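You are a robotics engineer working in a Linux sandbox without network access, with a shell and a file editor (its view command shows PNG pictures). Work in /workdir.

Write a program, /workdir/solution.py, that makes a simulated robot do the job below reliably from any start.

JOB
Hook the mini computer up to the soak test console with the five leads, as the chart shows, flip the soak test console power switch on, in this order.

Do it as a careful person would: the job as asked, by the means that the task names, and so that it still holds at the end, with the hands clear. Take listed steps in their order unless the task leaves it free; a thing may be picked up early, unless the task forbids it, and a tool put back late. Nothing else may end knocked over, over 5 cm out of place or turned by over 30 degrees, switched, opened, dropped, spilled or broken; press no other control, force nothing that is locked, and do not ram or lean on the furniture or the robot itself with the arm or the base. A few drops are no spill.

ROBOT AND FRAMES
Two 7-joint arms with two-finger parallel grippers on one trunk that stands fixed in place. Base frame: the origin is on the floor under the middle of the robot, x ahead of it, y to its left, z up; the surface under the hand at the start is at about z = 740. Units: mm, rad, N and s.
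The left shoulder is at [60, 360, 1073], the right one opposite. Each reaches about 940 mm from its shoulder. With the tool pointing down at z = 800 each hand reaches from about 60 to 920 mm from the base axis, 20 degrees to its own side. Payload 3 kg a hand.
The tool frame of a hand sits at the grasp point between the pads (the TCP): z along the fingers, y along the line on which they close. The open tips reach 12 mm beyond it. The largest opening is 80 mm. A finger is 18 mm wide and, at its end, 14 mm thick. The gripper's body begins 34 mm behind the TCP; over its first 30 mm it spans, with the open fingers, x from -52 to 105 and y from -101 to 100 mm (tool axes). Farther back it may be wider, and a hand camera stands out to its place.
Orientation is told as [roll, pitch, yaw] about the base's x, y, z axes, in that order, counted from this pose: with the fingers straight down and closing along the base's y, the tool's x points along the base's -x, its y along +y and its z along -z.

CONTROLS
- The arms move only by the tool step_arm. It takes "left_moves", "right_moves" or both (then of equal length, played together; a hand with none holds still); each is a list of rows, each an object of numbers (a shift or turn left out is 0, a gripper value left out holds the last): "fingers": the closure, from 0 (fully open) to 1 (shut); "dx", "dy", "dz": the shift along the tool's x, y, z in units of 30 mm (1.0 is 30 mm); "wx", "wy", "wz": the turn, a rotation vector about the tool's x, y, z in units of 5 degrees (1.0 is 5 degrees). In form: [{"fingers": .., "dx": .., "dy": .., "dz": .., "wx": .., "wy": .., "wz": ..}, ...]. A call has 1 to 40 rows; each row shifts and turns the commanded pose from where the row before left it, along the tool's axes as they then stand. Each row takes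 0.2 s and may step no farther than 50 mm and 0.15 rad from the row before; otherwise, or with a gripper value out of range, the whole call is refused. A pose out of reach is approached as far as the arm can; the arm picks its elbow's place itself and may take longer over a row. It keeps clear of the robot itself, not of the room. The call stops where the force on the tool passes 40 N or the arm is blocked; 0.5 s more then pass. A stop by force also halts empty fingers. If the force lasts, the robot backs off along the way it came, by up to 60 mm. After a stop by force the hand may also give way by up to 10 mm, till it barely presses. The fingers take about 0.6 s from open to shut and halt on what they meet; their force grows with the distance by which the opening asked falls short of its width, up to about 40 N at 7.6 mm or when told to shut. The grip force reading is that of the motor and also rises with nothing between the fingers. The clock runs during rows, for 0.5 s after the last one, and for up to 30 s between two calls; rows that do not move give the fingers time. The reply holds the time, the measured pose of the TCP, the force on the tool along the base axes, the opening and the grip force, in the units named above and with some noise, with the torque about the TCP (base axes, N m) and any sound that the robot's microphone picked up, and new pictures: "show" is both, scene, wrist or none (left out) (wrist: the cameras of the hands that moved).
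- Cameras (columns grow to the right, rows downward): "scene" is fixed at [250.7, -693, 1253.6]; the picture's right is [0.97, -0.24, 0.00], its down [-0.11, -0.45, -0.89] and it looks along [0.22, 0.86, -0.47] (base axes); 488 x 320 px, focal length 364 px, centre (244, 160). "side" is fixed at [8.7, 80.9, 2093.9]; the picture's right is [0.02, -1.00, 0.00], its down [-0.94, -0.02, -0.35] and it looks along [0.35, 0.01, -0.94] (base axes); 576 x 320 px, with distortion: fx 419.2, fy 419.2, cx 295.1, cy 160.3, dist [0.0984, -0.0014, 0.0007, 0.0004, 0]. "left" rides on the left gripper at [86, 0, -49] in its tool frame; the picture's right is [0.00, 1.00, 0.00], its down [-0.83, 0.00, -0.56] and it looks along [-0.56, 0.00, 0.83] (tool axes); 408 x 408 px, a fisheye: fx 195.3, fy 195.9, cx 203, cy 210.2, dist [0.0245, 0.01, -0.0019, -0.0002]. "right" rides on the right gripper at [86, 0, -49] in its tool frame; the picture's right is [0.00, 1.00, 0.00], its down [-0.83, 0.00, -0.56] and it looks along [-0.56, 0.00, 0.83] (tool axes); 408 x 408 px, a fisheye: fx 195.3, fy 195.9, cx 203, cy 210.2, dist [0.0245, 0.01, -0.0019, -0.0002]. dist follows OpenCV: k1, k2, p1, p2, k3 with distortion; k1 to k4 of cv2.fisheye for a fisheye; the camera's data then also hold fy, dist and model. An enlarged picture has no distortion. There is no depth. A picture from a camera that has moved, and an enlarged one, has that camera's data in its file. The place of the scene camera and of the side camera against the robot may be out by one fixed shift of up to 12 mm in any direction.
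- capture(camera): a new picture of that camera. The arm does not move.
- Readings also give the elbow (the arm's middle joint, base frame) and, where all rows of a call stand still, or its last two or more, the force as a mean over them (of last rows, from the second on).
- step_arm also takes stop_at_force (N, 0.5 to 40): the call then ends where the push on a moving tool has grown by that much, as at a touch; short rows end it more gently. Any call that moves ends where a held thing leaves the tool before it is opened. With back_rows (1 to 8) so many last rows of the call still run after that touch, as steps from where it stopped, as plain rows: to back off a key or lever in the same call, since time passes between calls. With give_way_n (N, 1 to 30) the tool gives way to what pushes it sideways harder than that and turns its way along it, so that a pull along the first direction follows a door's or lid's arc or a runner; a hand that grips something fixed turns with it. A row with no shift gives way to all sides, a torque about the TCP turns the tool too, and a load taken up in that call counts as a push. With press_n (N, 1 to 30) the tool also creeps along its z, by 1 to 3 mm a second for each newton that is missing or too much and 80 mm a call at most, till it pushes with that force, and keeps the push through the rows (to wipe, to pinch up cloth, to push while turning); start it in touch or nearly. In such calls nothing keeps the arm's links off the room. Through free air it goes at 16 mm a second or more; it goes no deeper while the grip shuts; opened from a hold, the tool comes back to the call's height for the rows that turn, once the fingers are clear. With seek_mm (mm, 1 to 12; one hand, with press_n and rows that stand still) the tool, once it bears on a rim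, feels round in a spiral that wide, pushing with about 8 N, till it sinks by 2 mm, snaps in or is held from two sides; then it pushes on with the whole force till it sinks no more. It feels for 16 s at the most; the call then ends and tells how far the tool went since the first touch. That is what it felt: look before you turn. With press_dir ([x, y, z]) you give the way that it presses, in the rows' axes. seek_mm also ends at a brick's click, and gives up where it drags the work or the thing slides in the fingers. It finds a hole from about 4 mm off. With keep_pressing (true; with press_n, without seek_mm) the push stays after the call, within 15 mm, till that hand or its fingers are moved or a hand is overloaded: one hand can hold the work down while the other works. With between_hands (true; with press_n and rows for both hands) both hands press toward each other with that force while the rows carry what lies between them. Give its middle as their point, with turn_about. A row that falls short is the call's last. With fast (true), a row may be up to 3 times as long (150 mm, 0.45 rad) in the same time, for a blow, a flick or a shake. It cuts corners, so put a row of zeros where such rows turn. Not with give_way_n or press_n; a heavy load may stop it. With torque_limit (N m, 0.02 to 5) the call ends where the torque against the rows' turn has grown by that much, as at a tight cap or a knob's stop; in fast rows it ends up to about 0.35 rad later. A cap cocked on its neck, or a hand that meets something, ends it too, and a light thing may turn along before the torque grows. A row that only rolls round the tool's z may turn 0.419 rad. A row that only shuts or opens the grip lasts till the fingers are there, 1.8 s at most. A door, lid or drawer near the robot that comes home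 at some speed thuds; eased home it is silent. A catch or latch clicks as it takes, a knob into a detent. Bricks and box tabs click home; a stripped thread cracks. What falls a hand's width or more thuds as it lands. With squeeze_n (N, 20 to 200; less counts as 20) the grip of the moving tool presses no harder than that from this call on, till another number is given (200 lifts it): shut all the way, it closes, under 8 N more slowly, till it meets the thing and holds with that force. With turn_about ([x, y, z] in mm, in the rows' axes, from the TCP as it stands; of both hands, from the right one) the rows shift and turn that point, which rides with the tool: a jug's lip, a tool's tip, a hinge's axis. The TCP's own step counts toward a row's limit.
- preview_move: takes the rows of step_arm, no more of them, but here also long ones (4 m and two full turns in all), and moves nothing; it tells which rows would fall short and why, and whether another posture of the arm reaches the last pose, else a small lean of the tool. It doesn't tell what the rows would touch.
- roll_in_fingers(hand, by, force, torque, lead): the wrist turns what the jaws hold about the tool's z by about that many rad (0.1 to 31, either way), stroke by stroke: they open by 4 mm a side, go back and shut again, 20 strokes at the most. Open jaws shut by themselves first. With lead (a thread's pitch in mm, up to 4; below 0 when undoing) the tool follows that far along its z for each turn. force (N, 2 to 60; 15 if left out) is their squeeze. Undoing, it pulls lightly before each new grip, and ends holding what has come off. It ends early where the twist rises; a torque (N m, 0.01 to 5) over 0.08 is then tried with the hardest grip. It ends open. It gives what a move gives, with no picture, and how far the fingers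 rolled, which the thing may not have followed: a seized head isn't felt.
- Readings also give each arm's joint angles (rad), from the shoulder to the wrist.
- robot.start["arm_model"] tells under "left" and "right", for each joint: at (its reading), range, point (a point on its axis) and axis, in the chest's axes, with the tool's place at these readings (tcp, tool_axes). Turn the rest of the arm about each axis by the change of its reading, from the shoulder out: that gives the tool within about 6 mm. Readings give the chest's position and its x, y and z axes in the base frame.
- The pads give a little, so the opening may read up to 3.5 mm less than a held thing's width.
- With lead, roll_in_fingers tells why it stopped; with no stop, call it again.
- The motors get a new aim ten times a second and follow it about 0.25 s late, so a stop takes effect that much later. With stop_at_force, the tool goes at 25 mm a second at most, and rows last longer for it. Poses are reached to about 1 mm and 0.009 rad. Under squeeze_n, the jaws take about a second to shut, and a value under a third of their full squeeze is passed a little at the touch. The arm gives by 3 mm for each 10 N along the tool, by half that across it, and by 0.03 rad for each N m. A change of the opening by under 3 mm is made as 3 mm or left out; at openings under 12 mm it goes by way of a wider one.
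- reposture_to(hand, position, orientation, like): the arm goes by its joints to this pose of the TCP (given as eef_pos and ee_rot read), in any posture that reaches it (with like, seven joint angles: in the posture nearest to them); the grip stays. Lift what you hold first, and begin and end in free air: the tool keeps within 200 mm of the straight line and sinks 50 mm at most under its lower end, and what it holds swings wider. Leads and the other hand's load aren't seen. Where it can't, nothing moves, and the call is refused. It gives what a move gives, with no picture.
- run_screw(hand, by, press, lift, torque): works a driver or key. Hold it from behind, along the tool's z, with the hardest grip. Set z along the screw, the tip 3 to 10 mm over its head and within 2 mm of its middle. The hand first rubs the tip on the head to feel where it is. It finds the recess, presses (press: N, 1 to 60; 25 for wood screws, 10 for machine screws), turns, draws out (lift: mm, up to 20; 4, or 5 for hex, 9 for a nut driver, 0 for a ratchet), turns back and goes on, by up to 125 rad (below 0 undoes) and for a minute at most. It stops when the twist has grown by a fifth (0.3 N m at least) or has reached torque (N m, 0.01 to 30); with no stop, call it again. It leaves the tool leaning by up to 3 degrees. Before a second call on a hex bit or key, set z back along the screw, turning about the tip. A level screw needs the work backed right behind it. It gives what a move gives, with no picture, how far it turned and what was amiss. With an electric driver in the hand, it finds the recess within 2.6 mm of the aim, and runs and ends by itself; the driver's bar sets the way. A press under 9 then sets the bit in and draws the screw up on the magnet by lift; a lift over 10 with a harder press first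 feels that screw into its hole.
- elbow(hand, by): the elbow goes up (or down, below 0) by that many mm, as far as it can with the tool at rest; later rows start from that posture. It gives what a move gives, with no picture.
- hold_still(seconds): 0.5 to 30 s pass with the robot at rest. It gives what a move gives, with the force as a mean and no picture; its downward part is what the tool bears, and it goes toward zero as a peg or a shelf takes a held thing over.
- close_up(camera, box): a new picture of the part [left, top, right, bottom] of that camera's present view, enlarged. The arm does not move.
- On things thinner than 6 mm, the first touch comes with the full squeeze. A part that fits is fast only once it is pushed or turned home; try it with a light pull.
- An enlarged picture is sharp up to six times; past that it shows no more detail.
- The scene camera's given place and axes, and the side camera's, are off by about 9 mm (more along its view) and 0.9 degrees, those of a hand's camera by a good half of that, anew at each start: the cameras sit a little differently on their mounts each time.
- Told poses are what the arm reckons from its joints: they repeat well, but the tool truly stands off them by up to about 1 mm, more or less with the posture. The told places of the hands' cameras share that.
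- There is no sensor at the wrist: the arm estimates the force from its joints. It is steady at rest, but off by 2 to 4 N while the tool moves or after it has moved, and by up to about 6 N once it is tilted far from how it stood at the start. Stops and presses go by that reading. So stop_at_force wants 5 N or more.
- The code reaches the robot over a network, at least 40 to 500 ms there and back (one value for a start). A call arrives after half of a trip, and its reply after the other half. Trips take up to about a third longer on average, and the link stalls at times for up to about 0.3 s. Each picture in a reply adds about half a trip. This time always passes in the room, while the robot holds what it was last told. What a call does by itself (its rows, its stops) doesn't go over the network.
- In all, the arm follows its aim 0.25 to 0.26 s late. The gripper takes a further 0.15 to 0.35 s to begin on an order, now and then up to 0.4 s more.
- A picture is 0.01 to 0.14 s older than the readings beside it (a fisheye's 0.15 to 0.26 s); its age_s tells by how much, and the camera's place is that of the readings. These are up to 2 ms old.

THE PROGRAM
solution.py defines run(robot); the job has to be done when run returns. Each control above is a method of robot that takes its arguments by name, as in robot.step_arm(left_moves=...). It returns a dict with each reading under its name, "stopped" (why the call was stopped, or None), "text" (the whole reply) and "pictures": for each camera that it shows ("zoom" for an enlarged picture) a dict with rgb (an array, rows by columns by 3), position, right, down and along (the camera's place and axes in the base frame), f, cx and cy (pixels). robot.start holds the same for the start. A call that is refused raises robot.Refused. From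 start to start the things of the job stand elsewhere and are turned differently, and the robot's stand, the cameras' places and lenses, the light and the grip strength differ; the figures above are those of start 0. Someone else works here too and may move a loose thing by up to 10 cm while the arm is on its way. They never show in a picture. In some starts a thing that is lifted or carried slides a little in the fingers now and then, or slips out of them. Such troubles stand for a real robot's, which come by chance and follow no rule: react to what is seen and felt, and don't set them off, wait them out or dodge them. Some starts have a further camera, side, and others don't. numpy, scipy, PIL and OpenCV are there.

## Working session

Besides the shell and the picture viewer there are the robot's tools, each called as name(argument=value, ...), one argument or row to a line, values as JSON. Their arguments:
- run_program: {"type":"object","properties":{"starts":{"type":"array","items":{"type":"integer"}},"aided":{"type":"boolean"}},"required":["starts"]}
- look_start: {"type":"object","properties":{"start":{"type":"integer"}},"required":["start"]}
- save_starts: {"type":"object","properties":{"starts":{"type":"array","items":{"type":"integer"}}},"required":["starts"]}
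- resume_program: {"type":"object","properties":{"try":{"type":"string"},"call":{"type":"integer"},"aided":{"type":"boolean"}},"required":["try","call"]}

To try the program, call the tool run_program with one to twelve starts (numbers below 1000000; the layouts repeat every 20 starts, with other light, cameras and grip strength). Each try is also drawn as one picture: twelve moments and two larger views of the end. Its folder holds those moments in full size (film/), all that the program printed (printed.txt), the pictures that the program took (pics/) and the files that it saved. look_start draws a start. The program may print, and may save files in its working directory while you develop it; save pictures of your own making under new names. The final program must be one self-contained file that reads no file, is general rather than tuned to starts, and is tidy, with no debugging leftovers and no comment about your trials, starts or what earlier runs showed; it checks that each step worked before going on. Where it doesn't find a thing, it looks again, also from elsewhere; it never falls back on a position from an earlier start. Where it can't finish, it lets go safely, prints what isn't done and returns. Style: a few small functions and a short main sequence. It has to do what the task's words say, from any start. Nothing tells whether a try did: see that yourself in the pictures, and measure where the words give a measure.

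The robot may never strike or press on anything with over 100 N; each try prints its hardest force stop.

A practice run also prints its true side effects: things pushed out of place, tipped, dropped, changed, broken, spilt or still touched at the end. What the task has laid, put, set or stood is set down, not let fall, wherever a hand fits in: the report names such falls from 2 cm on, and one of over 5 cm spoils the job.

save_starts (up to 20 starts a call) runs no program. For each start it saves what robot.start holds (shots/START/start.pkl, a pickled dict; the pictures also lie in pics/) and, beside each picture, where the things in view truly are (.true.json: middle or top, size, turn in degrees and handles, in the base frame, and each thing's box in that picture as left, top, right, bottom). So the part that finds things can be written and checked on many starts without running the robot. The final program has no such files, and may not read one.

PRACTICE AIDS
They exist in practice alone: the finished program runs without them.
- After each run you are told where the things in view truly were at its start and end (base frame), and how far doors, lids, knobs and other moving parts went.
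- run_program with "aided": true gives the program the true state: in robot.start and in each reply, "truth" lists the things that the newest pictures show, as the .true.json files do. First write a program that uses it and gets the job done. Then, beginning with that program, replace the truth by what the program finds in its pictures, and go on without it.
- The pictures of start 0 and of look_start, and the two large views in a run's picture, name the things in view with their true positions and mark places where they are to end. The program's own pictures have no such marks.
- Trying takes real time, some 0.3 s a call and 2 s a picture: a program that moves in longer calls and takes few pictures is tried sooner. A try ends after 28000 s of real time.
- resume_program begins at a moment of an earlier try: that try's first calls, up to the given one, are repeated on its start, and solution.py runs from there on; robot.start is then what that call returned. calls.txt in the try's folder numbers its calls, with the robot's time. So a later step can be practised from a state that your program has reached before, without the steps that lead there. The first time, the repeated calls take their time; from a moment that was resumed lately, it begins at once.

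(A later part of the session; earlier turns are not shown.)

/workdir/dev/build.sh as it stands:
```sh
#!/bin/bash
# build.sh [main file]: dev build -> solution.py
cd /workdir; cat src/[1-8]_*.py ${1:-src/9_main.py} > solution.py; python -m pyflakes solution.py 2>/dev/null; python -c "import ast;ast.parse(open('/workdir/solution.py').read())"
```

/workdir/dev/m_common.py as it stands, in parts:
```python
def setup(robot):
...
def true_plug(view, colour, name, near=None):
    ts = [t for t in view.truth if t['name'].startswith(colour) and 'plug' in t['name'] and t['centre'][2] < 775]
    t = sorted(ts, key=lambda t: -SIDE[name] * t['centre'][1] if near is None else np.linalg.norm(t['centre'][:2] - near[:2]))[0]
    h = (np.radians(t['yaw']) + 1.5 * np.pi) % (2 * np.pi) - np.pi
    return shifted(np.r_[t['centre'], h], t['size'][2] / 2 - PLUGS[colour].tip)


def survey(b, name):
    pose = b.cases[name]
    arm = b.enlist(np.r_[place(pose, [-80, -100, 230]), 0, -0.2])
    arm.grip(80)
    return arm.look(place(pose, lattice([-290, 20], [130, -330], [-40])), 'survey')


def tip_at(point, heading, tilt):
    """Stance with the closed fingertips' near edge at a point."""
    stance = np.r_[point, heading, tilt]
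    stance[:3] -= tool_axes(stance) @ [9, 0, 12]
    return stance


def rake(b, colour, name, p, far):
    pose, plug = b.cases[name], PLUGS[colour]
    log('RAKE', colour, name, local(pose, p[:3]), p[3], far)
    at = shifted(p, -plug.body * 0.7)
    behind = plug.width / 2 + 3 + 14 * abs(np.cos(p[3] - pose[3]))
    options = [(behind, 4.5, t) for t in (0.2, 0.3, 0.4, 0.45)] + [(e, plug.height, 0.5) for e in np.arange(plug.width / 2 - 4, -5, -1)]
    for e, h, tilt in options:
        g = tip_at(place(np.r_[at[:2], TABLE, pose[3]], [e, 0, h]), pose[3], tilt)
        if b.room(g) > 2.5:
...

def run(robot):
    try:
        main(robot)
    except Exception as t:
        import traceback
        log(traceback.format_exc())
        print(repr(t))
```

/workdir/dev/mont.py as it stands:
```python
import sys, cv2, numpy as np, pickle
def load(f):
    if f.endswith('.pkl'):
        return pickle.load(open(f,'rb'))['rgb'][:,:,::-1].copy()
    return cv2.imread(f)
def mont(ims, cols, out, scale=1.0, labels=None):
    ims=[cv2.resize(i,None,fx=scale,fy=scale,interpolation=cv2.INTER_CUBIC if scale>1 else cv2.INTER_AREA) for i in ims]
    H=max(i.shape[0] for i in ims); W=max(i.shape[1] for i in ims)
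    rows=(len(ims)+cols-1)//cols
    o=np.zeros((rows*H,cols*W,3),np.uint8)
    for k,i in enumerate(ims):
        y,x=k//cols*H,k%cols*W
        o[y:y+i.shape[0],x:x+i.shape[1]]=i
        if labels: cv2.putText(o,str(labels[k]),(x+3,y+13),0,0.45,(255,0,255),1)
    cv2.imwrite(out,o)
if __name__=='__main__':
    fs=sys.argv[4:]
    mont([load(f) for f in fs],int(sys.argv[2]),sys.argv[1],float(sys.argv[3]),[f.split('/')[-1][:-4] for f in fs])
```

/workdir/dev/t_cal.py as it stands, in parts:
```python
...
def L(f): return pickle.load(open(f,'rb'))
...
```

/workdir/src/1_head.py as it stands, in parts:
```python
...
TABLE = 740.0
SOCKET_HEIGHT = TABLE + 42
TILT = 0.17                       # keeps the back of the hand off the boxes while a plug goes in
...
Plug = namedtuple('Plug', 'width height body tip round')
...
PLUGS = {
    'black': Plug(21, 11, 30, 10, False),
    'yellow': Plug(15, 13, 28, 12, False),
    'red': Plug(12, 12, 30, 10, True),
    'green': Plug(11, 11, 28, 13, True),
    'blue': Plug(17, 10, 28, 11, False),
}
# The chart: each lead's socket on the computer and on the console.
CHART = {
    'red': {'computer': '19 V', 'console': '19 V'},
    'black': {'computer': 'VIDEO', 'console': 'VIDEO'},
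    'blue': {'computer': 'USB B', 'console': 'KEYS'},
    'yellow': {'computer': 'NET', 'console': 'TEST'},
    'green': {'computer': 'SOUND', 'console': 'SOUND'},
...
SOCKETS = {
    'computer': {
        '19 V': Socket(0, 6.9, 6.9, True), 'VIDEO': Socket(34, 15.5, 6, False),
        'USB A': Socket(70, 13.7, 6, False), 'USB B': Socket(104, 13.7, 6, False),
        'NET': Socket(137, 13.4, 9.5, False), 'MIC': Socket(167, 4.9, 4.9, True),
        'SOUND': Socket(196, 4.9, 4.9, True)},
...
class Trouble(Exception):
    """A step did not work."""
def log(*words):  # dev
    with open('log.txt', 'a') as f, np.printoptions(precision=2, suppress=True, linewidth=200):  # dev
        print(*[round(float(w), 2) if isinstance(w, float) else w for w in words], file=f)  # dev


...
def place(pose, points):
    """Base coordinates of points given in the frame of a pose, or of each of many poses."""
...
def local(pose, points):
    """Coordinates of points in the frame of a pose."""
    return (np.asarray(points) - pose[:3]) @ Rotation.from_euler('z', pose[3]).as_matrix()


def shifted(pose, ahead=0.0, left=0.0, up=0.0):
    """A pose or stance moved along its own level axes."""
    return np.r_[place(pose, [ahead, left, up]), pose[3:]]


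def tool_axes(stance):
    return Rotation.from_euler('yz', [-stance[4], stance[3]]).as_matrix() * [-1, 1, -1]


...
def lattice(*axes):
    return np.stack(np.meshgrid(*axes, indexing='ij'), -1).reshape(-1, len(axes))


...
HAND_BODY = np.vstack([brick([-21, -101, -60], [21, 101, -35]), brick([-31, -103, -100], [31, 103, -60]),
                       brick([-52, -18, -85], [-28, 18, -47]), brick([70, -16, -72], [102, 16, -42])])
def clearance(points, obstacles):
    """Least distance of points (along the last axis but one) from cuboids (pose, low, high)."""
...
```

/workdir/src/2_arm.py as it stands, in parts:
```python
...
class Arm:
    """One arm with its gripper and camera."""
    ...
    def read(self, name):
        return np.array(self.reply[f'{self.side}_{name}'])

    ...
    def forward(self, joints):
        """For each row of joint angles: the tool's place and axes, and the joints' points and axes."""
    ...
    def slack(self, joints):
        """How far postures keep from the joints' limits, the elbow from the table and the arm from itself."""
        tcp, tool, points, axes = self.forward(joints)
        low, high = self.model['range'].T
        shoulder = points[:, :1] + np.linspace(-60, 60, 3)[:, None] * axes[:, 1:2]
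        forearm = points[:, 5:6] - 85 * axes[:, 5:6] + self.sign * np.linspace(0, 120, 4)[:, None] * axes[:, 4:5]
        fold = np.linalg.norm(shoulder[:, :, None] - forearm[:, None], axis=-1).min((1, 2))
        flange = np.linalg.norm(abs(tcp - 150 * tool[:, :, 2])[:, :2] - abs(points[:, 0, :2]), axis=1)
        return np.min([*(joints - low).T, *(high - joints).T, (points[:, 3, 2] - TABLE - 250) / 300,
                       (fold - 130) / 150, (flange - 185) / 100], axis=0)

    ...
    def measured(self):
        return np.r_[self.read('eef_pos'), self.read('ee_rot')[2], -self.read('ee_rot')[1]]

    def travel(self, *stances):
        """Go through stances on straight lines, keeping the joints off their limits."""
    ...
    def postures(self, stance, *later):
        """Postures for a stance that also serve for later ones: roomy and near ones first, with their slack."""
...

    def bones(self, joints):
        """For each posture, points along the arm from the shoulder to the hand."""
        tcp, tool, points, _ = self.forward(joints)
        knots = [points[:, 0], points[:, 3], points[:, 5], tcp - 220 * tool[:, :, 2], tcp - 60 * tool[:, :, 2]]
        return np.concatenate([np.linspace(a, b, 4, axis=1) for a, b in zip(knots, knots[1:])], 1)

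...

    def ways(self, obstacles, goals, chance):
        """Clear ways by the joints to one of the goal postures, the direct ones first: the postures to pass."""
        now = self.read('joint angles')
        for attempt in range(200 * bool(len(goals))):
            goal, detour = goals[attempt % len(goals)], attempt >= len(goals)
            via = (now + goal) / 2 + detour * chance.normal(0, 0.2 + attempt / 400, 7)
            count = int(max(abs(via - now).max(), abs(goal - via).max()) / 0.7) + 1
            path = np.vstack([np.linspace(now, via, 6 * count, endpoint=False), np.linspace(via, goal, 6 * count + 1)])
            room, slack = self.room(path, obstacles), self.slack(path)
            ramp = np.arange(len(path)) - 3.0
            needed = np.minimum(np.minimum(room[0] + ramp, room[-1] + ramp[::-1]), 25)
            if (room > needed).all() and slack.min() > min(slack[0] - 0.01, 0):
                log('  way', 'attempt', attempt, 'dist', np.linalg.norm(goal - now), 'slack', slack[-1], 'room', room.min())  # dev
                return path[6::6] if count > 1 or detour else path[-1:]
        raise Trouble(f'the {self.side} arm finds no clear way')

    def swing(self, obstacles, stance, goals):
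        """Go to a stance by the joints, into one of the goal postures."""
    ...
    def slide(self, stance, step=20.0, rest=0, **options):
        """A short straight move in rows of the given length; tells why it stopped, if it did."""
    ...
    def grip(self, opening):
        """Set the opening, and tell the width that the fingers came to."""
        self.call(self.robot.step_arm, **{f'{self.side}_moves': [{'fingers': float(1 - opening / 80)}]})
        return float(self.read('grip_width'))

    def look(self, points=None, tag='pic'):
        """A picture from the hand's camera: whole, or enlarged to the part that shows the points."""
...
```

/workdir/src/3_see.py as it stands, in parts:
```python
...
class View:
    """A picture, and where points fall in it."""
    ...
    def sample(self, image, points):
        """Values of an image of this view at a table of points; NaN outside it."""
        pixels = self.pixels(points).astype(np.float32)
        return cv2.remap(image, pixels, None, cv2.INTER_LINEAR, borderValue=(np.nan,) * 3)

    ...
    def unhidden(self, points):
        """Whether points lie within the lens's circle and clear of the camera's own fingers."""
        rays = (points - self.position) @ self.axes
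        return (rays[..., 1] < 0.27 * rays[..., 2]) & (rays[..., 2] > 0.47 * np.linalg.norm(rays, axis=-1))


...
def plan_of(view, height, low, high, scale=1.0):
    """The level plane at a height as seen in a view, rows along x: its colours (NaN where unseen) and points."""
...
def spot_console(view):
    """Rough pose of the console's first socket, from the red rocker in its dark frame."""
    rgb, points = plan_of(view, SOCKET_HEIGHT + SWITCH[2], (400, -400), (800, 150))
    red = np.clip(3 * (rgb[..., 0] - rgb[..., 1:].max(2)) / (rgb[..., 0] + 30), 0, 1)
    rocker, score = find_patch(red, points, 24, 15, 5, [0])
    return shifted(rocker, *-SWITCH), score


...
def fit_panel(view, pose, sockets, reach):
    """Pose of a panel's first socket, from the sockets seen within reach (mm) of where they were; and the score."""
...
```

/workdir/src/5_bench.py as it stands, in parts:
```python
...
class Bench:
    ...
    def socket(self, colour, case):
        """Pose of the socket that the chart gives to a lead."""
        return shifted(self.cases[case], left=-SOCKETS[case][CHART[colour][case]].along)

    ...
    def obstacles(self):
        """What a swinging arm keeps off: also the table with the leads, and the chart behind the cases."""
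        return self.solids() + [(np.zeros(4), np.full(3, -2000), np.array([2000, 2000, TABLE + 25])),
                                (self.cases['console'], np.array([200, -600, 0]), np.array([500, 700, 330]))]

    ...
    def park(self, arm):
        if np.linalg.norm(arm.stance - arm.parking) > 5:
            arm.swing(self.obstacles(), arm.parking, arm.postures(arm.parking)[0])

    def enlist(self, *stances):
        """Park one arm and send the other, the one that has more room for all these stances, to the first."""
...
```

View /workdir/v/a.png

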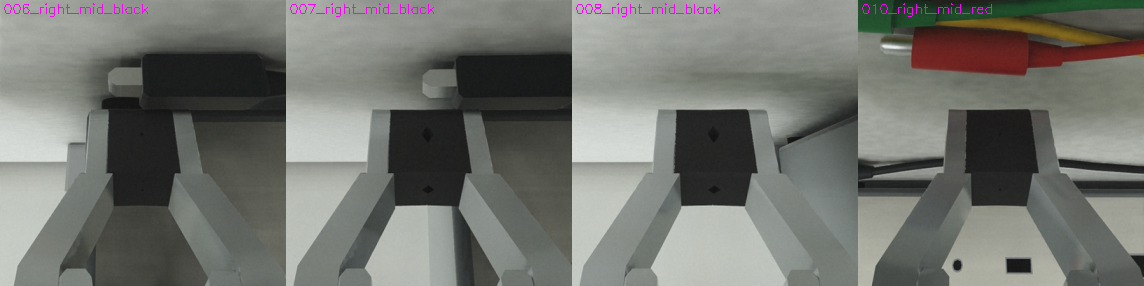

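```bash
cd /workdir
python - <<'E'
s=open('src/2_arm.py').read()
s=s.replace("""        flange = np.linalg.norm(abs(tcp - 150 * tool[:, :, 2])[:, :2] - abs(points[:, 0, :2]), axis=1)
""","""        flange = np.linalg.norm((tcp - 150 * tool[:, :, 2] - points[:, 0])[:, :2], axis=1)
        across = np.linalg.norm((self.bones(tcp, tool, points) - points[:, :1] * [1, -1, 1])[..., :2], axis=2).min(1)
""")
s=s.replace("(fold - 130) / 150, (flange - 185) / 100], axis=0)","(fold - 130) / 150, (flange - 185) / 100, (across - 200) / 200], axis=0)")
a=s.index("    def bones("); b=s.index("    def ways(")
s=s[:a]+'''    @staticmethod
    def bones(tcp, tool, points):
        """For each posture, points along the arm from the elbow to the hand."""
        knots = [points[:, 3], points[:, 5], tcp - 220 * tool[:, :, 2], tcp - 60 * tool[:, :, 2]]
        return np.concatenate([np.linspace(a, b, 4, axis=1) for a, b in zip(knots, knots[1:])], 1)

    def room(self, joints, obstacles):
        """For each posture, how far the hand and the wrist keep from the obstacles and from the other arm."""
        tcp, tool, points, _ = self.forward(joints)
        hand = tcp[:, None] + np.vstack([HAND_BODY[::3], [[0, 54, 12], [0, -54, 12]]]) @ tool.transpose(0, 2, 1)
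        other = self.bones(*self.other.forward(self.other.read('joint angles')[None])[:3])[0]
        apart = np.linalg.norm(self.bones(tcp, tool, points)[:, :, None] - other, axis=-1).min((1, 2))
        return np.min([clearance(hand, obstacles), clearance(points[:, 3:], obstacles) - 100, apart - 170], axis=0)

'''+s[b:]
open('src/2_arm.py','w').write(s)
s=open('dev/m_common.py').read()
a=s.index("def rake("); b=s.index("def run(robot):")
s=s[:a]+'''def peek(arm, tag):
    return arm.look(arm.stance[:3] + lattice([-60, 30], [-70, 70], [12]) @ tool_axes(arm.stance).T, tag)


def rake(b, colour, name, p, far):
    pose, plug = b.cases[name], PLUGS[colour]
    log('RAKE', colour, name, local(pose, p[:3]), p[3], far)
    at = shifted(p, -plug.body - 20)
    for tilt in (0.1, 0.2, 0.3, 0.35, 0.4):
        g = tip_at(place(np.r_[at[:2], TABLE, pose[3]], [5.5, 0, 0]), pose[3], tilt)
        if b.room(g) > 2.5:
            break
    end = shifted(g, -far - local(pose, at[:3])[0] - 3)
    log('  option', tilt, b.room(g), g, end)
    arm = b.enlist(shifted(g, -20, up=80), shifted(g, up=15), g, end, shifted(end, up=50))
    arm.grip(0)
    arm.travel(shifted(g, up=15))
    arm.slide(shifted(g, up=-2), step=2, stop_at_force=5)
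    arm.slide(shifted(arm.stance, up=0.6))
    end[2] = arm.stance[2]
    arm.slide(end, step=8)
    arm.slide(shifted(end, 5, up=14))
    arm.travel(shifted(arm.stance, up=50))


def pinch(b, colour, name, p, heading, goal):
    pose, plug = b.cases[name], PLUGS[colour]
    at = shifted(p, -plug.body - 38)
    skew = abs(heading - p[3])
    opening = min(80, 2 * (9 * np.tan(skew) + 4.5 / np.cos(skew)) + 4)
    g = np.r_[at[:2], TABLE + 12, heading, 0]
    log('PINCH', colour, name, local(pose, p[:3]), p[3], 'skew', skew, opening, b.room(g, opening))
    end = np.r_[goal[:2], g[2], goal[2], 0]
    arm = b.enlist(shifted(g, -10, up=80), shifted(g, up=15), g, shifted(g, up=50), shifted(end, 10, up=50), end)
    arm.grip(opening)
    arm.travel(shifted(g, up=15))
    arm.slide(shifted(g, up=-2), step=2, stop_at_force=5)
    arm.slide(shifted(arm.stance, up=0.4))
    peek(arm, 'open')
    log('  WIDTH', arm.grip(0))
    peek(arm, 'shut')
    arm.travel(shifted(g, up=50))
    peek(arm, 'up')
    arm.travel(shifted(end, 15, up=50), shifted(end, up=10))
    arm.slide(shifted(end, up=2), step=4)
    peek(arm, 'down')
    arm.grip(14)
    arm.travel(shifted(arm.stance, up=60))


def grasp_of(p):
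    return np.r_[place(p, [-19.5, 0, 0])[:2], TABLE + 14.8, p[3], TILT]


def plug_in(b, colour, name, haul=None):
    pose, plug = b.cases[name], PLUGS[colour]
    p = true_plug(survey(b, name), colour, name)
    g = grasp_of(p)
    log('PLUG', colour, name, local(pose, p[:3]), p[3], 'room', b.room(g, 30))
    if b.room(g, 30) < 1:
        raise Trouble('no room')
    drop = 14.8 - plug.height / 2
    home = np.r_[place(b.socket(colour, name), [-19.5, 0, 0])[:2], SOCKET_HEIGHT + drop, pose[3], TILT]
    ready = shifted(home, -plug.tip - 20)
    carry = [shifted(g, up=58)] + (haul or []) + [shifted(ready, -5, up=25), ready]
    arm = b.enlist(shifted(g, up=90), shifted(g, up=58), g, *carry, home, shifted(home, up=30))
    arm.grip(plug.width + 12)
    arm.travel(shifted(g, up=58))
    p = true_plug(arm.look(place(p, lattice([-70, 25], [-45, 45], [0])), 'hover_' + colour), colour, name, p)
    g = grasp_of(p)
    arm.travel(shifted(g, up=18))
    arm.slide(g, step=3, stop_at_force=8)
    w = arm.grip(0)
    arm.travel(shifted(g, up=18), *carry)
    v = arm.look(arm.stance[:3] + lattice([-40, 20], [-22, 22], [0, 12]) @ tool_axes(arm.stance).T, 'held_' + colour)
    q, sc = fit_panel(v, pose, [SOCKETS[name][CHART[colour][name]]], 4)
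    log('  SOCKET', local(pose, q[:3]), sc)
    home = shifted(home, 0, np.clip(local(pose, q[:3])[1], -2, 2) * (sc > 0.25))
    arm.slide(shifted(home, -plug.tip - 3), step=5)
    arm.sounds = []
    for i in range(14):
        arm.slide(shifted(arm.stance, 2), step=1, rest=2)
        if arm.sounds or abs(arm.read('contact_force')[0]) > 30:
            break
    log('  RESULT', colour, name, arm.side, arm.sounds, local(home, arm.read('eef_pos')), arm.read('contact_force'), 'width', w)
    if arm.sounds:
        b.seated.add((colour, name))
    arm.slide(shifted(arm.stance, 0.2 * arm.read('contact_force')[0]))
    arm.grip(w + 5)
    arm.travel(shifted(arm.stance, up=30), shifted(arm.stance, -10, up=60))


def attempt(f, *a):
    try:
        f(*a)
    except Trouble as t:
        log('TROUBLE', t)


'''+s[b:]
open('dev/m_common.py','w').write(s)
E
cat > /tmp/m.py <<'E'


def main(robot):
    b = setup(robot)
    n = 'computer'
    attempt(rake, b, 'black', n, true_plug(survey(b, n), 'black', n), 68)
    p = true_plug(survey(b, n), 'black', n)
    attempt(pinch, b, 'black', n, p, 0.4, np.array([420, 440, 1.2]))
    p = true_plug(survey(b, n), 'yellow', n)
    attempt(pinch, b, 'yellow', n, p, 0.4, np.array([330, 250, 1.2]))
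    attempt(plug_in, b, 'black', n, [np.array([330, 450, 900, 1.0, TILT]), np.array([200, 100, 1050, 1.5, 0])][:1])
    for c in ('green', 'yellow', 'blue', 'red'):
        attempt(plug_in, b, c, n)
    survey(b, n)
    survey(b, 'console')
E
cat dev/m_common.py /tmp/m.py > dev/m_x.py; dev/build.sh dev/m_x.py
```

```text
(no output)
```

run_program(
  starts=[8],
  aided=true,
)

```text
start 8: the program ran to its end; ended at 313 s after 243 calls; force stops 0; side effects: none; picture: runs/020_start8/film.png
truly, at the start (base frame, mm): red power lead middle [354.0, 169.0, 743.0]; red power plug middle [351.0, 406.0, 746.0], turned 3.0 degrees; red power plug middle [374.0, -67.0, 746.0], turned -171.0 degrees; black video lead middle [446.0, 128.0, 742.0]; black video plug middle [447.0, 366.0, 745.0], turned 0.0 degrees; black video plug middle [446.0, -111.0, 745.0], turned 180.0 degrees; blue usb lead middle [269.0, 163.0, 742.0]; blue usb plug middle [263.0, 400.0, 745.0], turned 1.0 degrees; blue usb plug middle [274.0, -74.0, 745.0], turned -179.0 degrees; yellow network lead middle [372.0, 31.0, 742.0]; yellow network plug middle [409.0, 264.0, 746.0], turned -9.0 degrees; yellow network plug middle [333.0, -203.0, 746.0], turned 168.0 degrees; green sound lead middle [319.0, 137.0, 742.0]; green sound plug middle [321.0, 376.0, 745.0], turned -1.0 degrees; green sound plug middle [317.0, -102.0, 745.0], turned 179.0 degrees; soak test console power switch middle [521.0, -113.0, 839.0], turned to -0.0 degrees (shut 0.0, open 26.0)
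truly, at the end (base frame, mm): red power lead middle [372.0, 194.0, 750.0]; red power plug middle [470.0, 371.0, 782.0], turned -90.0 degrees; red power plug middle [385.0, -38.0, 746.0], turned -167.0 degrees; black video lead middle [432.0, 129.0, 742.0]; black video plug middle [407.0, 366.0, 745.0], turned 10.0 degrees; black video plug middle [446.0, -111.0, 745.0], turned 180.0 degrees; blue usb lead middle [312.0, 147.0, 751.0]; blue usb plug middle [471.0, 267.0, 782.0], turned -90.0 degrees; blue usb plug middle [274.0, -71.0, 745.0], turned 179.0 degrees; yellow network lead middle [373.0, 32.0, 742.0]; yellow network plug middle [415.0, 266.0, 746.0], turned -12.0 degrees; yellow network plug middle [333.0, -203.0, 746.0], turned 168.0 degrees; green sound lead middle [315.0, 73.0, 752.0]; green sound plug middle [472.0, 174.0, 782.0], turned -90.0 degrees; green sound plug middle [321.0, -134.0, 746.0], turned -161.0 degrees; soak test console power switch middle [521.0, -113.0, 839.0], turned to -0.0 degrees (shut 0.0, open 26.0)
truly, parts that move: soak test console power switch turns from 0 (shut) to 26 (open) degrees: -0 at the start, -0 to -0 on the way, -0 at the end
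```

```bash
cd /workdir; grep -e '^[A-Z]' -e '^  [A-Z]' -e option runs/020_start8/log.txt | cut -c1-150; python dev/mont.py v/a.png 6 0.62 $(ls runs/020_start8/0*.pkl | grep -e survey -e open -e shut -e _up -e down)
```

```text
PANEL computer [476.25 370.73 781.48  -0.  ] 0.63844925 right
PANEL console [488.21  93.81 781.65  -0.02] 0.6831013 right
RAKE black computer [-29.27  10.72 -36.48] 1.57 68
  option 0.4 1.5 [456.12 331.49 754.56  -0.     0.4 ] [414.31 331.55 754.56  -0.     0.4 ]
PINCH black computer [-71.08  11.64 -36.48] 1.62 skew 1.22 80 -1.36
  WIDTH 0.0
PINCH yellow computer [-68.71 -91.41 -35.48] 1.47 skew 1.07 55.19 14.5
  WIDTH 0.0
PLUG black computer [-71.96  10.43 -36.48] 1.75 room -27.74
TROUBLE no room
PLUG green computer [-154.15   20.99  -35.48] 1.48 room 51.77
  SOCKET [12.4  -0.62 -1.28] 0.6599682
  RESULT green computer right [] [ 8.83 -1.23 -0.7 ] [-13.2  -6.2   2.5] width 9.4
PLUG yellow computer [-58.32 -91.61 -35.48] 1.36 room -27.74
TROUBLE no room
PLUG blue computer [-213.55   42.46  -36.48] 1.59 room 109.43
  SOCKET [ 3.9  -1.24 -0.76] 0.8821071
  RESULT blue computer left ['heard: snap'] [ 4.9  -0.12  0.  ] [-12.2   1.    1. ] width 16.1
PLUG red computer [-125.85   50.08  -35.48] 1.61 room 20.73
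  SOCKET [ 5.58 -1.67 -1.03] 0.8590586
  RESULT red computer left ['heard: snap'] [7.55 1.52 0.1 ] [-12.1   2.1   3.9] width 10.7
```

View /workdir/v/a.png

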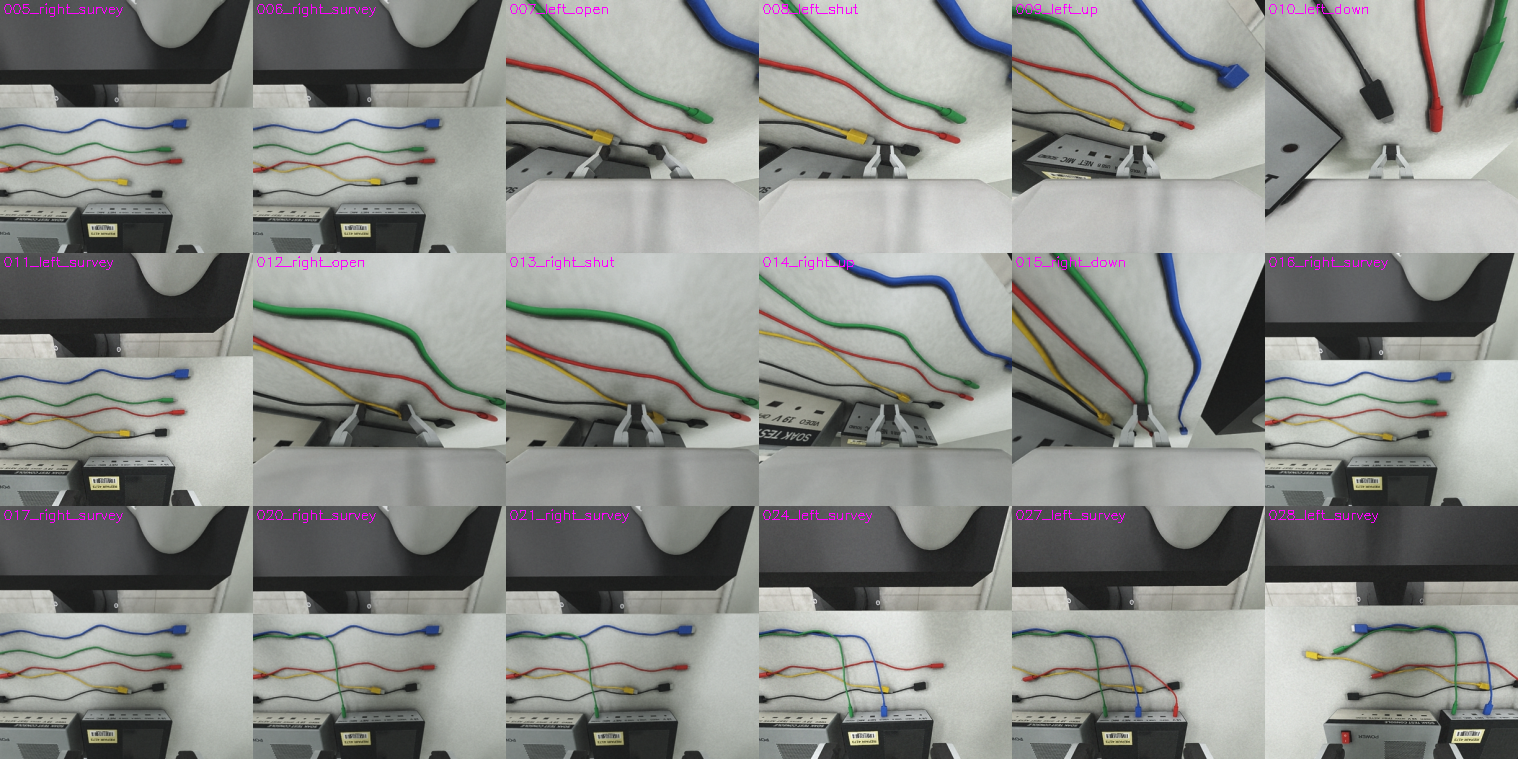

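```bash
cd /workdir; grep -A14 -e '^PINCH' runs/020_start8/log.txt | grep step | sed 's/ q \[[^]]*\]//' | cut -c1-130; sed -n '/PLUG green/,/RESULT/p' runs/020_start8/log.txt | tail -17 | sed 's/ q \[[^]]*\]//' | cut -c1-100;  python - <<'E'
import sys; sys.path.insert(0,'dev')
from mont import *
import glob
fs=sorted(glob.glob('runs/020_start8/0*open.pkl')+glob.glob('runs/020_start8/0*shut.pkl'))
mont([load(f)[190:290,110:320] for f in fs],2,'v/a.png',3.4)
E
```

```text
    l step 63.2 [399.4 310.2 831.9] [-0.   0.   0.4] F [-0.1  1.2  1.3] w 80.0  
    l step 66.1 [408.4 315.  763. ] [ 0.   -0.01  0.4 ] F [-0.5  2.2  0.6] w 80.0 stopped in row 4 (left hand): the force on the t
    l step 66.9 [408.4 314.8 763.1] [ 0.   -0.01  0.4 ] F [-0.4  2.   0.9] w 80.0  
    r step 98.9 [391.1 209.8 831.7] [ 0.  -0.   0.4] F [-0.8 -1.4 -0.7] w 55.6  
    r step 102.3 [400.6 213.8 756. ] [-0.  -0.   0.4] F [ 0.1 -1.2  2. ] w 55.6 stopped in row 9 (right hand): the force on the to
    r step 103.1 [400.6 213.7 756. ] [-0.  -0.   0.4] F [ 0.3 -0.9  1.5] w 55.6  
  SOCKET [12.4  -0.62 -1.28] 0.6599682
    r step 146.0 [439.8 173.9 790.9] [ 0.   -0.17  0.  ] F [-2.6  0.  -0.2] w 9.4  
    r step 147.4 [442.3 173.7 790.9] [ 0.   -0.17  0.  ] F [-3.3 -0.9  1.3] w 9.4  
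    r step 148.8 [444.  173.4 791.1] [ 0.   -0.17  0.  ] F [-1.3 -0.3  1.2] w 9.4  
    r step 150.3 [446.3 174.3 791.3] [ 0.   -0.17  0.  ] F [-1.  -1.2 -0.5] w 9.4  
    r step 151.7 [448.3 173.6 791.1] [ 0.   -0.17  0.  ] F [-0.5 -0.6 -1.5] w 9.4  
    r step 153.1 [450.2 174.  791. ] [ 0.   -0.17  0.  ] F [-4.2 -0.4  0.4] w 9.4  
    r step 154.5 [451.  173.8 791.2] [ 0.   -0.17  0.  ] F [-5.6 -0.6  0.8] w 9.4  
    r step 155.9 [453.2 174.1 791. ] [ 0.   -0.17  0.  ] F [-6.6 -2.1  1.8] w 9.4  
    r step 157.4 [454.3 173.9 791. ] [ 0.   -0.17  0.  ] F [-7.8 -0.4  1.2] w 9.4  
    r step 158.8 [455.4 173.9 791. ] [ 0.   -0.17  0.  ] F [-11.2  -2.3   2.5] w 9.4  
    r step 160.2 [456.  174.1 791.2] [ 0.   -0.17  0.  ] F [-13.8  -3.8   3. ] w 9.4  
    r step 161.7 [459.  173.7 791. ] [ 0.   -0.17  0.  ] F [-12.9  -4.6   3.3] w 9.4  
    r step 163.1 [460.6 173.2 791.1] [ 0.   -0.17  0.  ] F [-11.9  -4.5   2.7] w 9.4  
    r step 164.5 [462.6 173.2 790.9] [-0.   -0.17  0.  ] F [-13.6  -5.6   2.3] w 9.4  
    r step 165.9 [465.3 172.9 790.6] [-0.   -0.17  0.  ] F [-13.2  -6.2   2.5] w 9.4  
  RESULT green computer right [] [ 8.83 -1.23 -0.7 ] [-13.2  -6.2   2.5] width 9.4
```

View /workdir/v/a.png

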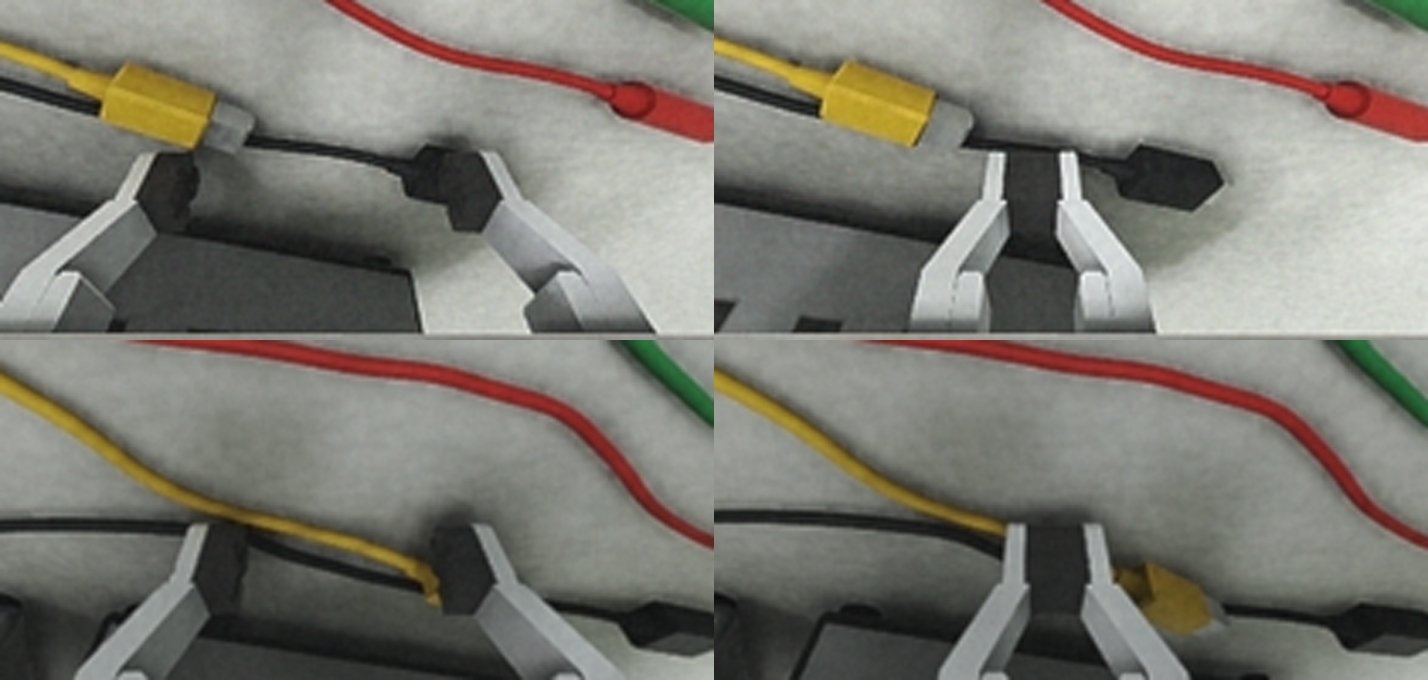

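```bash
cd /workdir
cat > dev/t_lay.py <<'E'
from t_cal import *
ims=[]
for s in range(20):
    st=L(f'shots/{s}/start.pkl')
    vl,vr=[View(st['pictures'][k],np.zeros(6)) for k in ('left','right')]
    c=spot_console(vr)[0]
    lo,hi=(c[0]-260,c[1]-400),(c[0]+30,c[1]+420)
    a,_=plan_of(vl,743,lo,hi,0.46); b,P=plan_of(vr,743,lo,hi,0.46)
    im=np.nan_to_num(np.where((P[...,1]>c[1]+20)[...,None],a,b))[::-1,::-1,::-1].astype(np.uint8).copy()
    r=int(len(im)-1-(260-112)*0.46); im[r,::6]=(255,0,255)
    ims.append(im)
mont(ims,4,'v/a.png',1,list(range(20)))
E
python dev/t_lay.py
```

```text
(no output)
```

View /workdir/v/a.png

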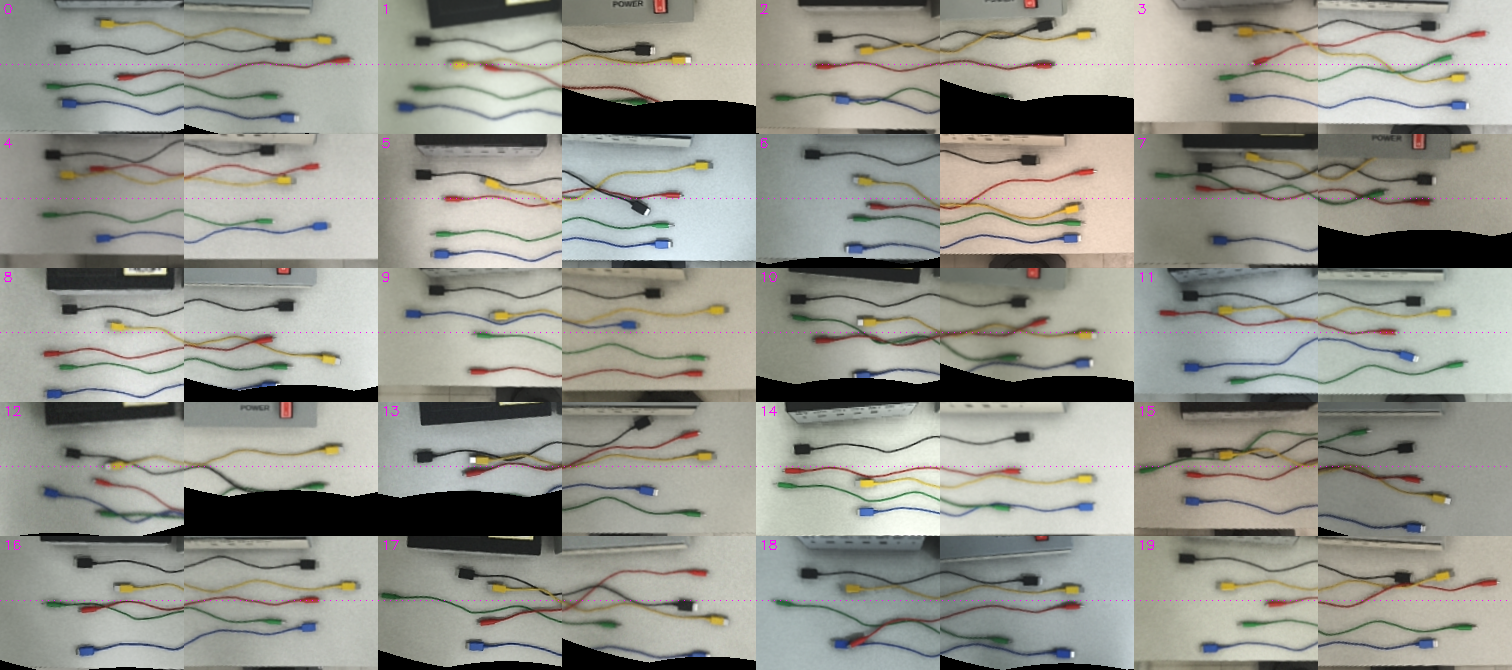

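```bash
cd /workdir
cat > dev/t_dim.py <<'E'
from t_cal import *
ims=[];lab=[]
for f in ['runs/014_start8/006_left_hover_red.pkl']+sorted(glob.glob('runs/020_start8/*hover*.pkl'))+['runs/015_start8/006_left_pre_yellow.pkl','runs/015_start8/010_left_pre_black.pkl','runs/015_start8/014_right_pre_black.pkl','runs/019_start8/010_right_mid_red.pkl']:
    p=L(f); v=View(p,p['eye']); c=f.split('_')[-1][:-4]
    t=min([t for t in p['truth'] if t['name'].startswith(c) and 'plug' in t['name']],key=lambda t:np.linalg.norm(t['centre']-p['stance'][:3]))
    pose=np.r_[t['centre'][:2],740+PLUGS[c].height/2,np.radians(t['yaw']+90)]
    P=lattice(np.arange(-14,14,.125),np.arange(-32,32,.125),[0])[:,[1,0,2]]
    if 'pre' in f:
        # vertical plane through the near side face
        s=np.sign(local(pose,v.position)[1]); P=np.c_[P[:,0],np.full(len(P),s*PLUGS[c].width/2),P[:,1]]
    im=np.nan_to_num(v.sample(v.rgb,place(pose,P).reshape(224,512,3)))[...,::-1]
    im=(255*(im/255)**0.6).astype(np.uint8).copy()
    for k in range(-30,31,5): cv2.line(im,(256+8*k,0),(256+8*k,20 if k%10 else 224),(255,255,0) if k else (0,0,255),1)
    ims.append(im);lab.append(c+str(t['size']))
mont(ims,3,'v/a.png',1,lab)
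E
python dev/t_dim.py
```

```text
(no output)
```

View /workdir/v/a.png

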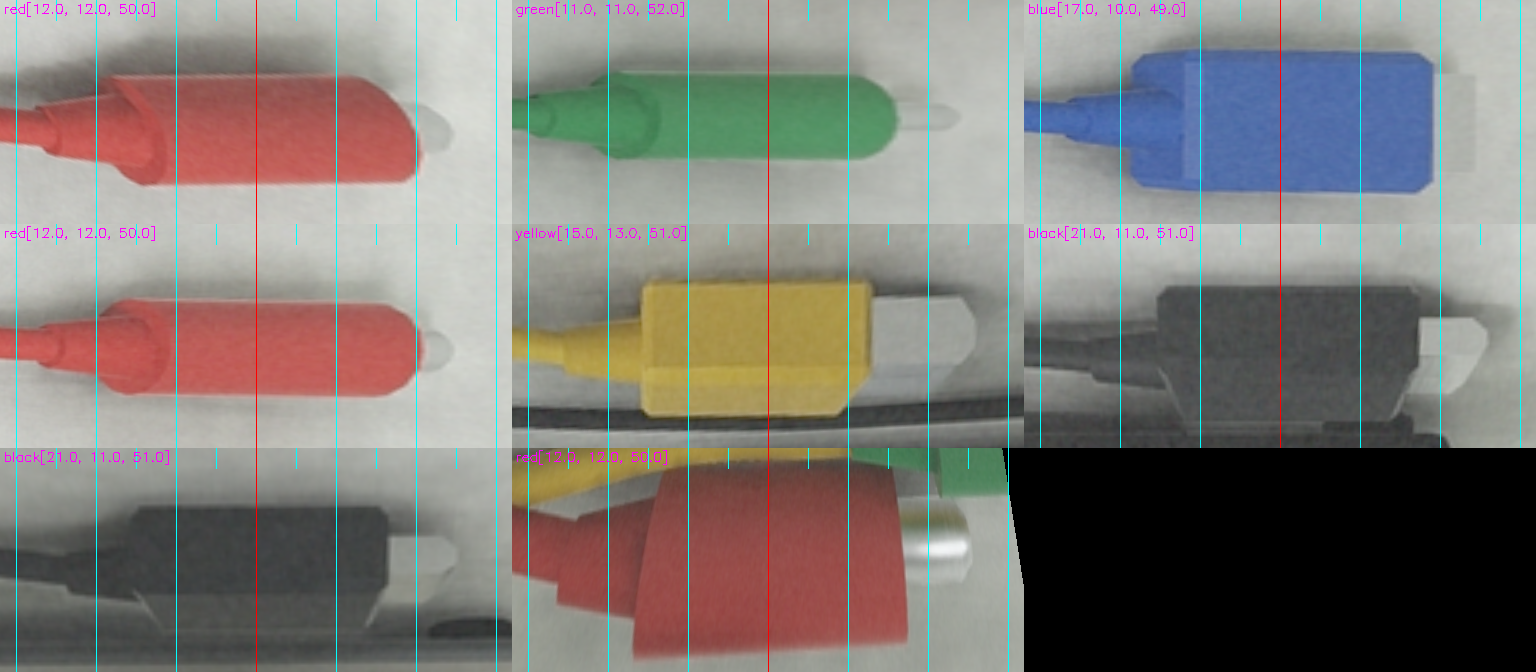

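```bash
cd /workdir; python - <<'E'
s=open('src/1_head.py').read()
a=s.index("    'black': Plug("); b=s.index("}\n# The chart")
s=s[:a]+"""    'black': Plug(21, 11, 32, 9, False),
    'yellow': Plug(15, 13, 28, 13, False),
    'red': Plug(12, 12, 31, 9, True),
    'green': Plug(11, 11, 28, 14, True),
    'blue': Plug(17, 10, 30, 9, False),
"""+s[b:]
open('src/1_head.py','w').write(s)
E
dev/build.sh dev/m_x.py
cat > dev/t_col.py <<'E'
from t_cal import *
import json
R={c:[] for c in PLUGS}; W=[]
for s in range(20):
    st=L(f'shots/{s}/start.pkl')
    for k in ('left','right'):
        v=View(st['pictures'][k],np.zeros(6)); px=v.rgb.reshape(-1,3)
        for t in json.load(open(f'shots/{s}/pics/000_{k}.true.json'))['things']:
            if 'plug' not in t['name']: continue
            c=t['name'].split()[0]; P=np.array(t['centre'])+lattice(np.arange(-40,41,2),np.arange(-40,41,2),[3])
            if not v.unhidden(P).all(): continue
            q=v.sample(v.rgb,P[None])[0]; white=np.median(q[q.min(1)>np.percentile(q.min(1),50)],0); W.append(white)
            q=q[np.linalg.norm(P-t['centre'],axis=1)<18]/white; r,g,b=q.T
            e={'red':r-g,'yellow':g-b,'green':g-r,'blue':b-r,'black':-q.max(1)}[c]
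            R[c].append(q[np.argsort(-e)[:8]].mean(0))
print(np.percentile(W,[0,50,100],axis=0))
for c in R: print(c,len(R[c]),*np.percentile(R[c],[2,50,98],axis=0))
E
python dev/t_col.py
```

```text
[[nan nan nan]
 [nan nan nan]
 [nan nan nan]]
black 64 [0.15 0.15 0.15] [0.19 0.19 0.2 ] [0.24 0.24 0.25]
yellow 65 [1.02 0.85 0.25] [1.09 0.93 0.31] [1.2  1.03 0.39]
red 56 [0.79 0.27 0.26] [0.87 0.32 0.31] [0.99 0.41 0.4 ]
green 48 [nan nan nan] [nan nan nan] [nan nan nan]
blue 39 [nan nan nan] [nan nan nan] [nan nan nan]
numpy/_core/fromnumeric.py:3860: RuntimeWarning: Mean of empty slice.
  return _methods._mean(a, axis=axis, dtype=dtype,
numpy/_core/_methods.py:136: RuntimeWarning: invalid value encountered in divide
  ret = um.true_divide(
```

```bash
cd /workdir; cat > dev/t_map.py <<'E'
from t_cal import *
class R: pass
r=R(); r.start=L('shots/8/start.pkl')
A=[Arm(r,'left'),Arm(r,'right')]
ys=[480,400,320,240,160,80,0,-80,-160,-240,-320]
for nm,h,t in (('up+',np.pi,-.75),):
    print(nm,'   ','    '.join(f'{y:4d}' for y in ys))
    for x in (440,500,560,630):
        o=f'  x{x} '
        for y in ys:
            g=np.array([x,y,756,h,t]); c=[]
            for a in A:
                later=[shifted(g,up=70),g,shifted(g,90),shifted(g,90,up=60)]
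                s=a.postures(g,*later)[1]; c.append(s.max() if len(s) else 0)
            o+=f' {min(99,int(100*c[0])):3d}/{min(99,int(100*c[1])):<3d}'
        print(o)
E
python dev/t_map.py; ls runs | head -30 | tr '\n' ' '; ls v | tr '\n' ' '
```

```text
up+      480     400     320     240     160      80       0     -80    -160    -240    -320
  x440    9/0     0/0     0/0     9/0    23/22   42/56   54/54   56/43   22/24    0/9     0/0  
  x500   19/0     0/0     0/2    19/16   35/41   49/72   65/65   72/49   41/34   16/19    2/0  
  x560   20/0     3/0     3/18   20/43   42/64   62/82   77/77   81/62   64/41   43/20   18/3  
  x630   25/0    13/0    14/0    25/35   43/57   64/71   80/80   71/64   57/43   35/25    0/14 
002_start0 003_start0 004_start1 004_start2 004_start3 004_start4 004_start5 004_start6 005_start0 006_start0 007_start0 008_start0 009_start0 010_start10 010_start11 010_start12 010_start13 010_start7 010_start8 010_start9 011_start4 012_start7 013_start14 013_start15 013_start16 013_start27 013_start33 014_start8 015_start8 016_start8 a.png scene0.png scene1.png side0.png side1.png 
```

```bash
cd /workdir; cat > /tmp/m.py <<'E'


def main(robot):
    b = setup(robot)
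    left, right = b.arms
    st = np.array([450., 150, 900, 0, 0]); left.swing(b.obstacles(), st, left.postures(st)[0])
    st = np.array([430., -130, 950, -np.pi / 2, -0.9])
    right.swing(b.obstacles(), st, right.postures(st)[0])
    pickle.dump(left.measured(), open('other.dat', 'wb'))
    right.look(left.stance[:3] + lattice([-80, 120], [0], [-170, 20]) @ tool_axes(left.stance).T, 'side')
    st = np.array([430., -100, 980, np.pi / 2, 0.9])
    b.park(right)
    right.swing(b.obstacles(), st, right.postures(st)[0])
    right.look(left.stance[:3] + lattice([-80, 120], [0], [-170, 20]) @ tool_axes(left.stance).T, 'side')
E
sed -i "s/^    st = np.array(\[430., -130, 950, -np.pi \/ 2, -0.9\])/    st = np.array([400., -130, 960, np.pi \/ 2, 0.85])/; /st = np.array(\[430., -100/,\$d" /tmp/m.py; cat /tmp/m.py | tail -7
cat dev/m_common.py /tmp/m.py > dev/m_x.py; dev/build.sh dev/m_x.py
```

```text
    b = setup(robot)
    left, right = b.arms
    st = np.array([450., 150, 900, 0, 0]); left.swing(b.obstacles(), st, left.postures(st)[0])
    st = np.array([400., -130, 960, np.pi / 2, 0.85])
    right.swing(b.obstacles(), st, right.postures(st)[0])
    pickle.dump(left.measured(), open('other.dat', 'wb'))
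    right.look(left.stance[:3] + lattice([-80, 120], [0], [-170, 20]) @ tool_axes(left.stance).T, 'side')
```

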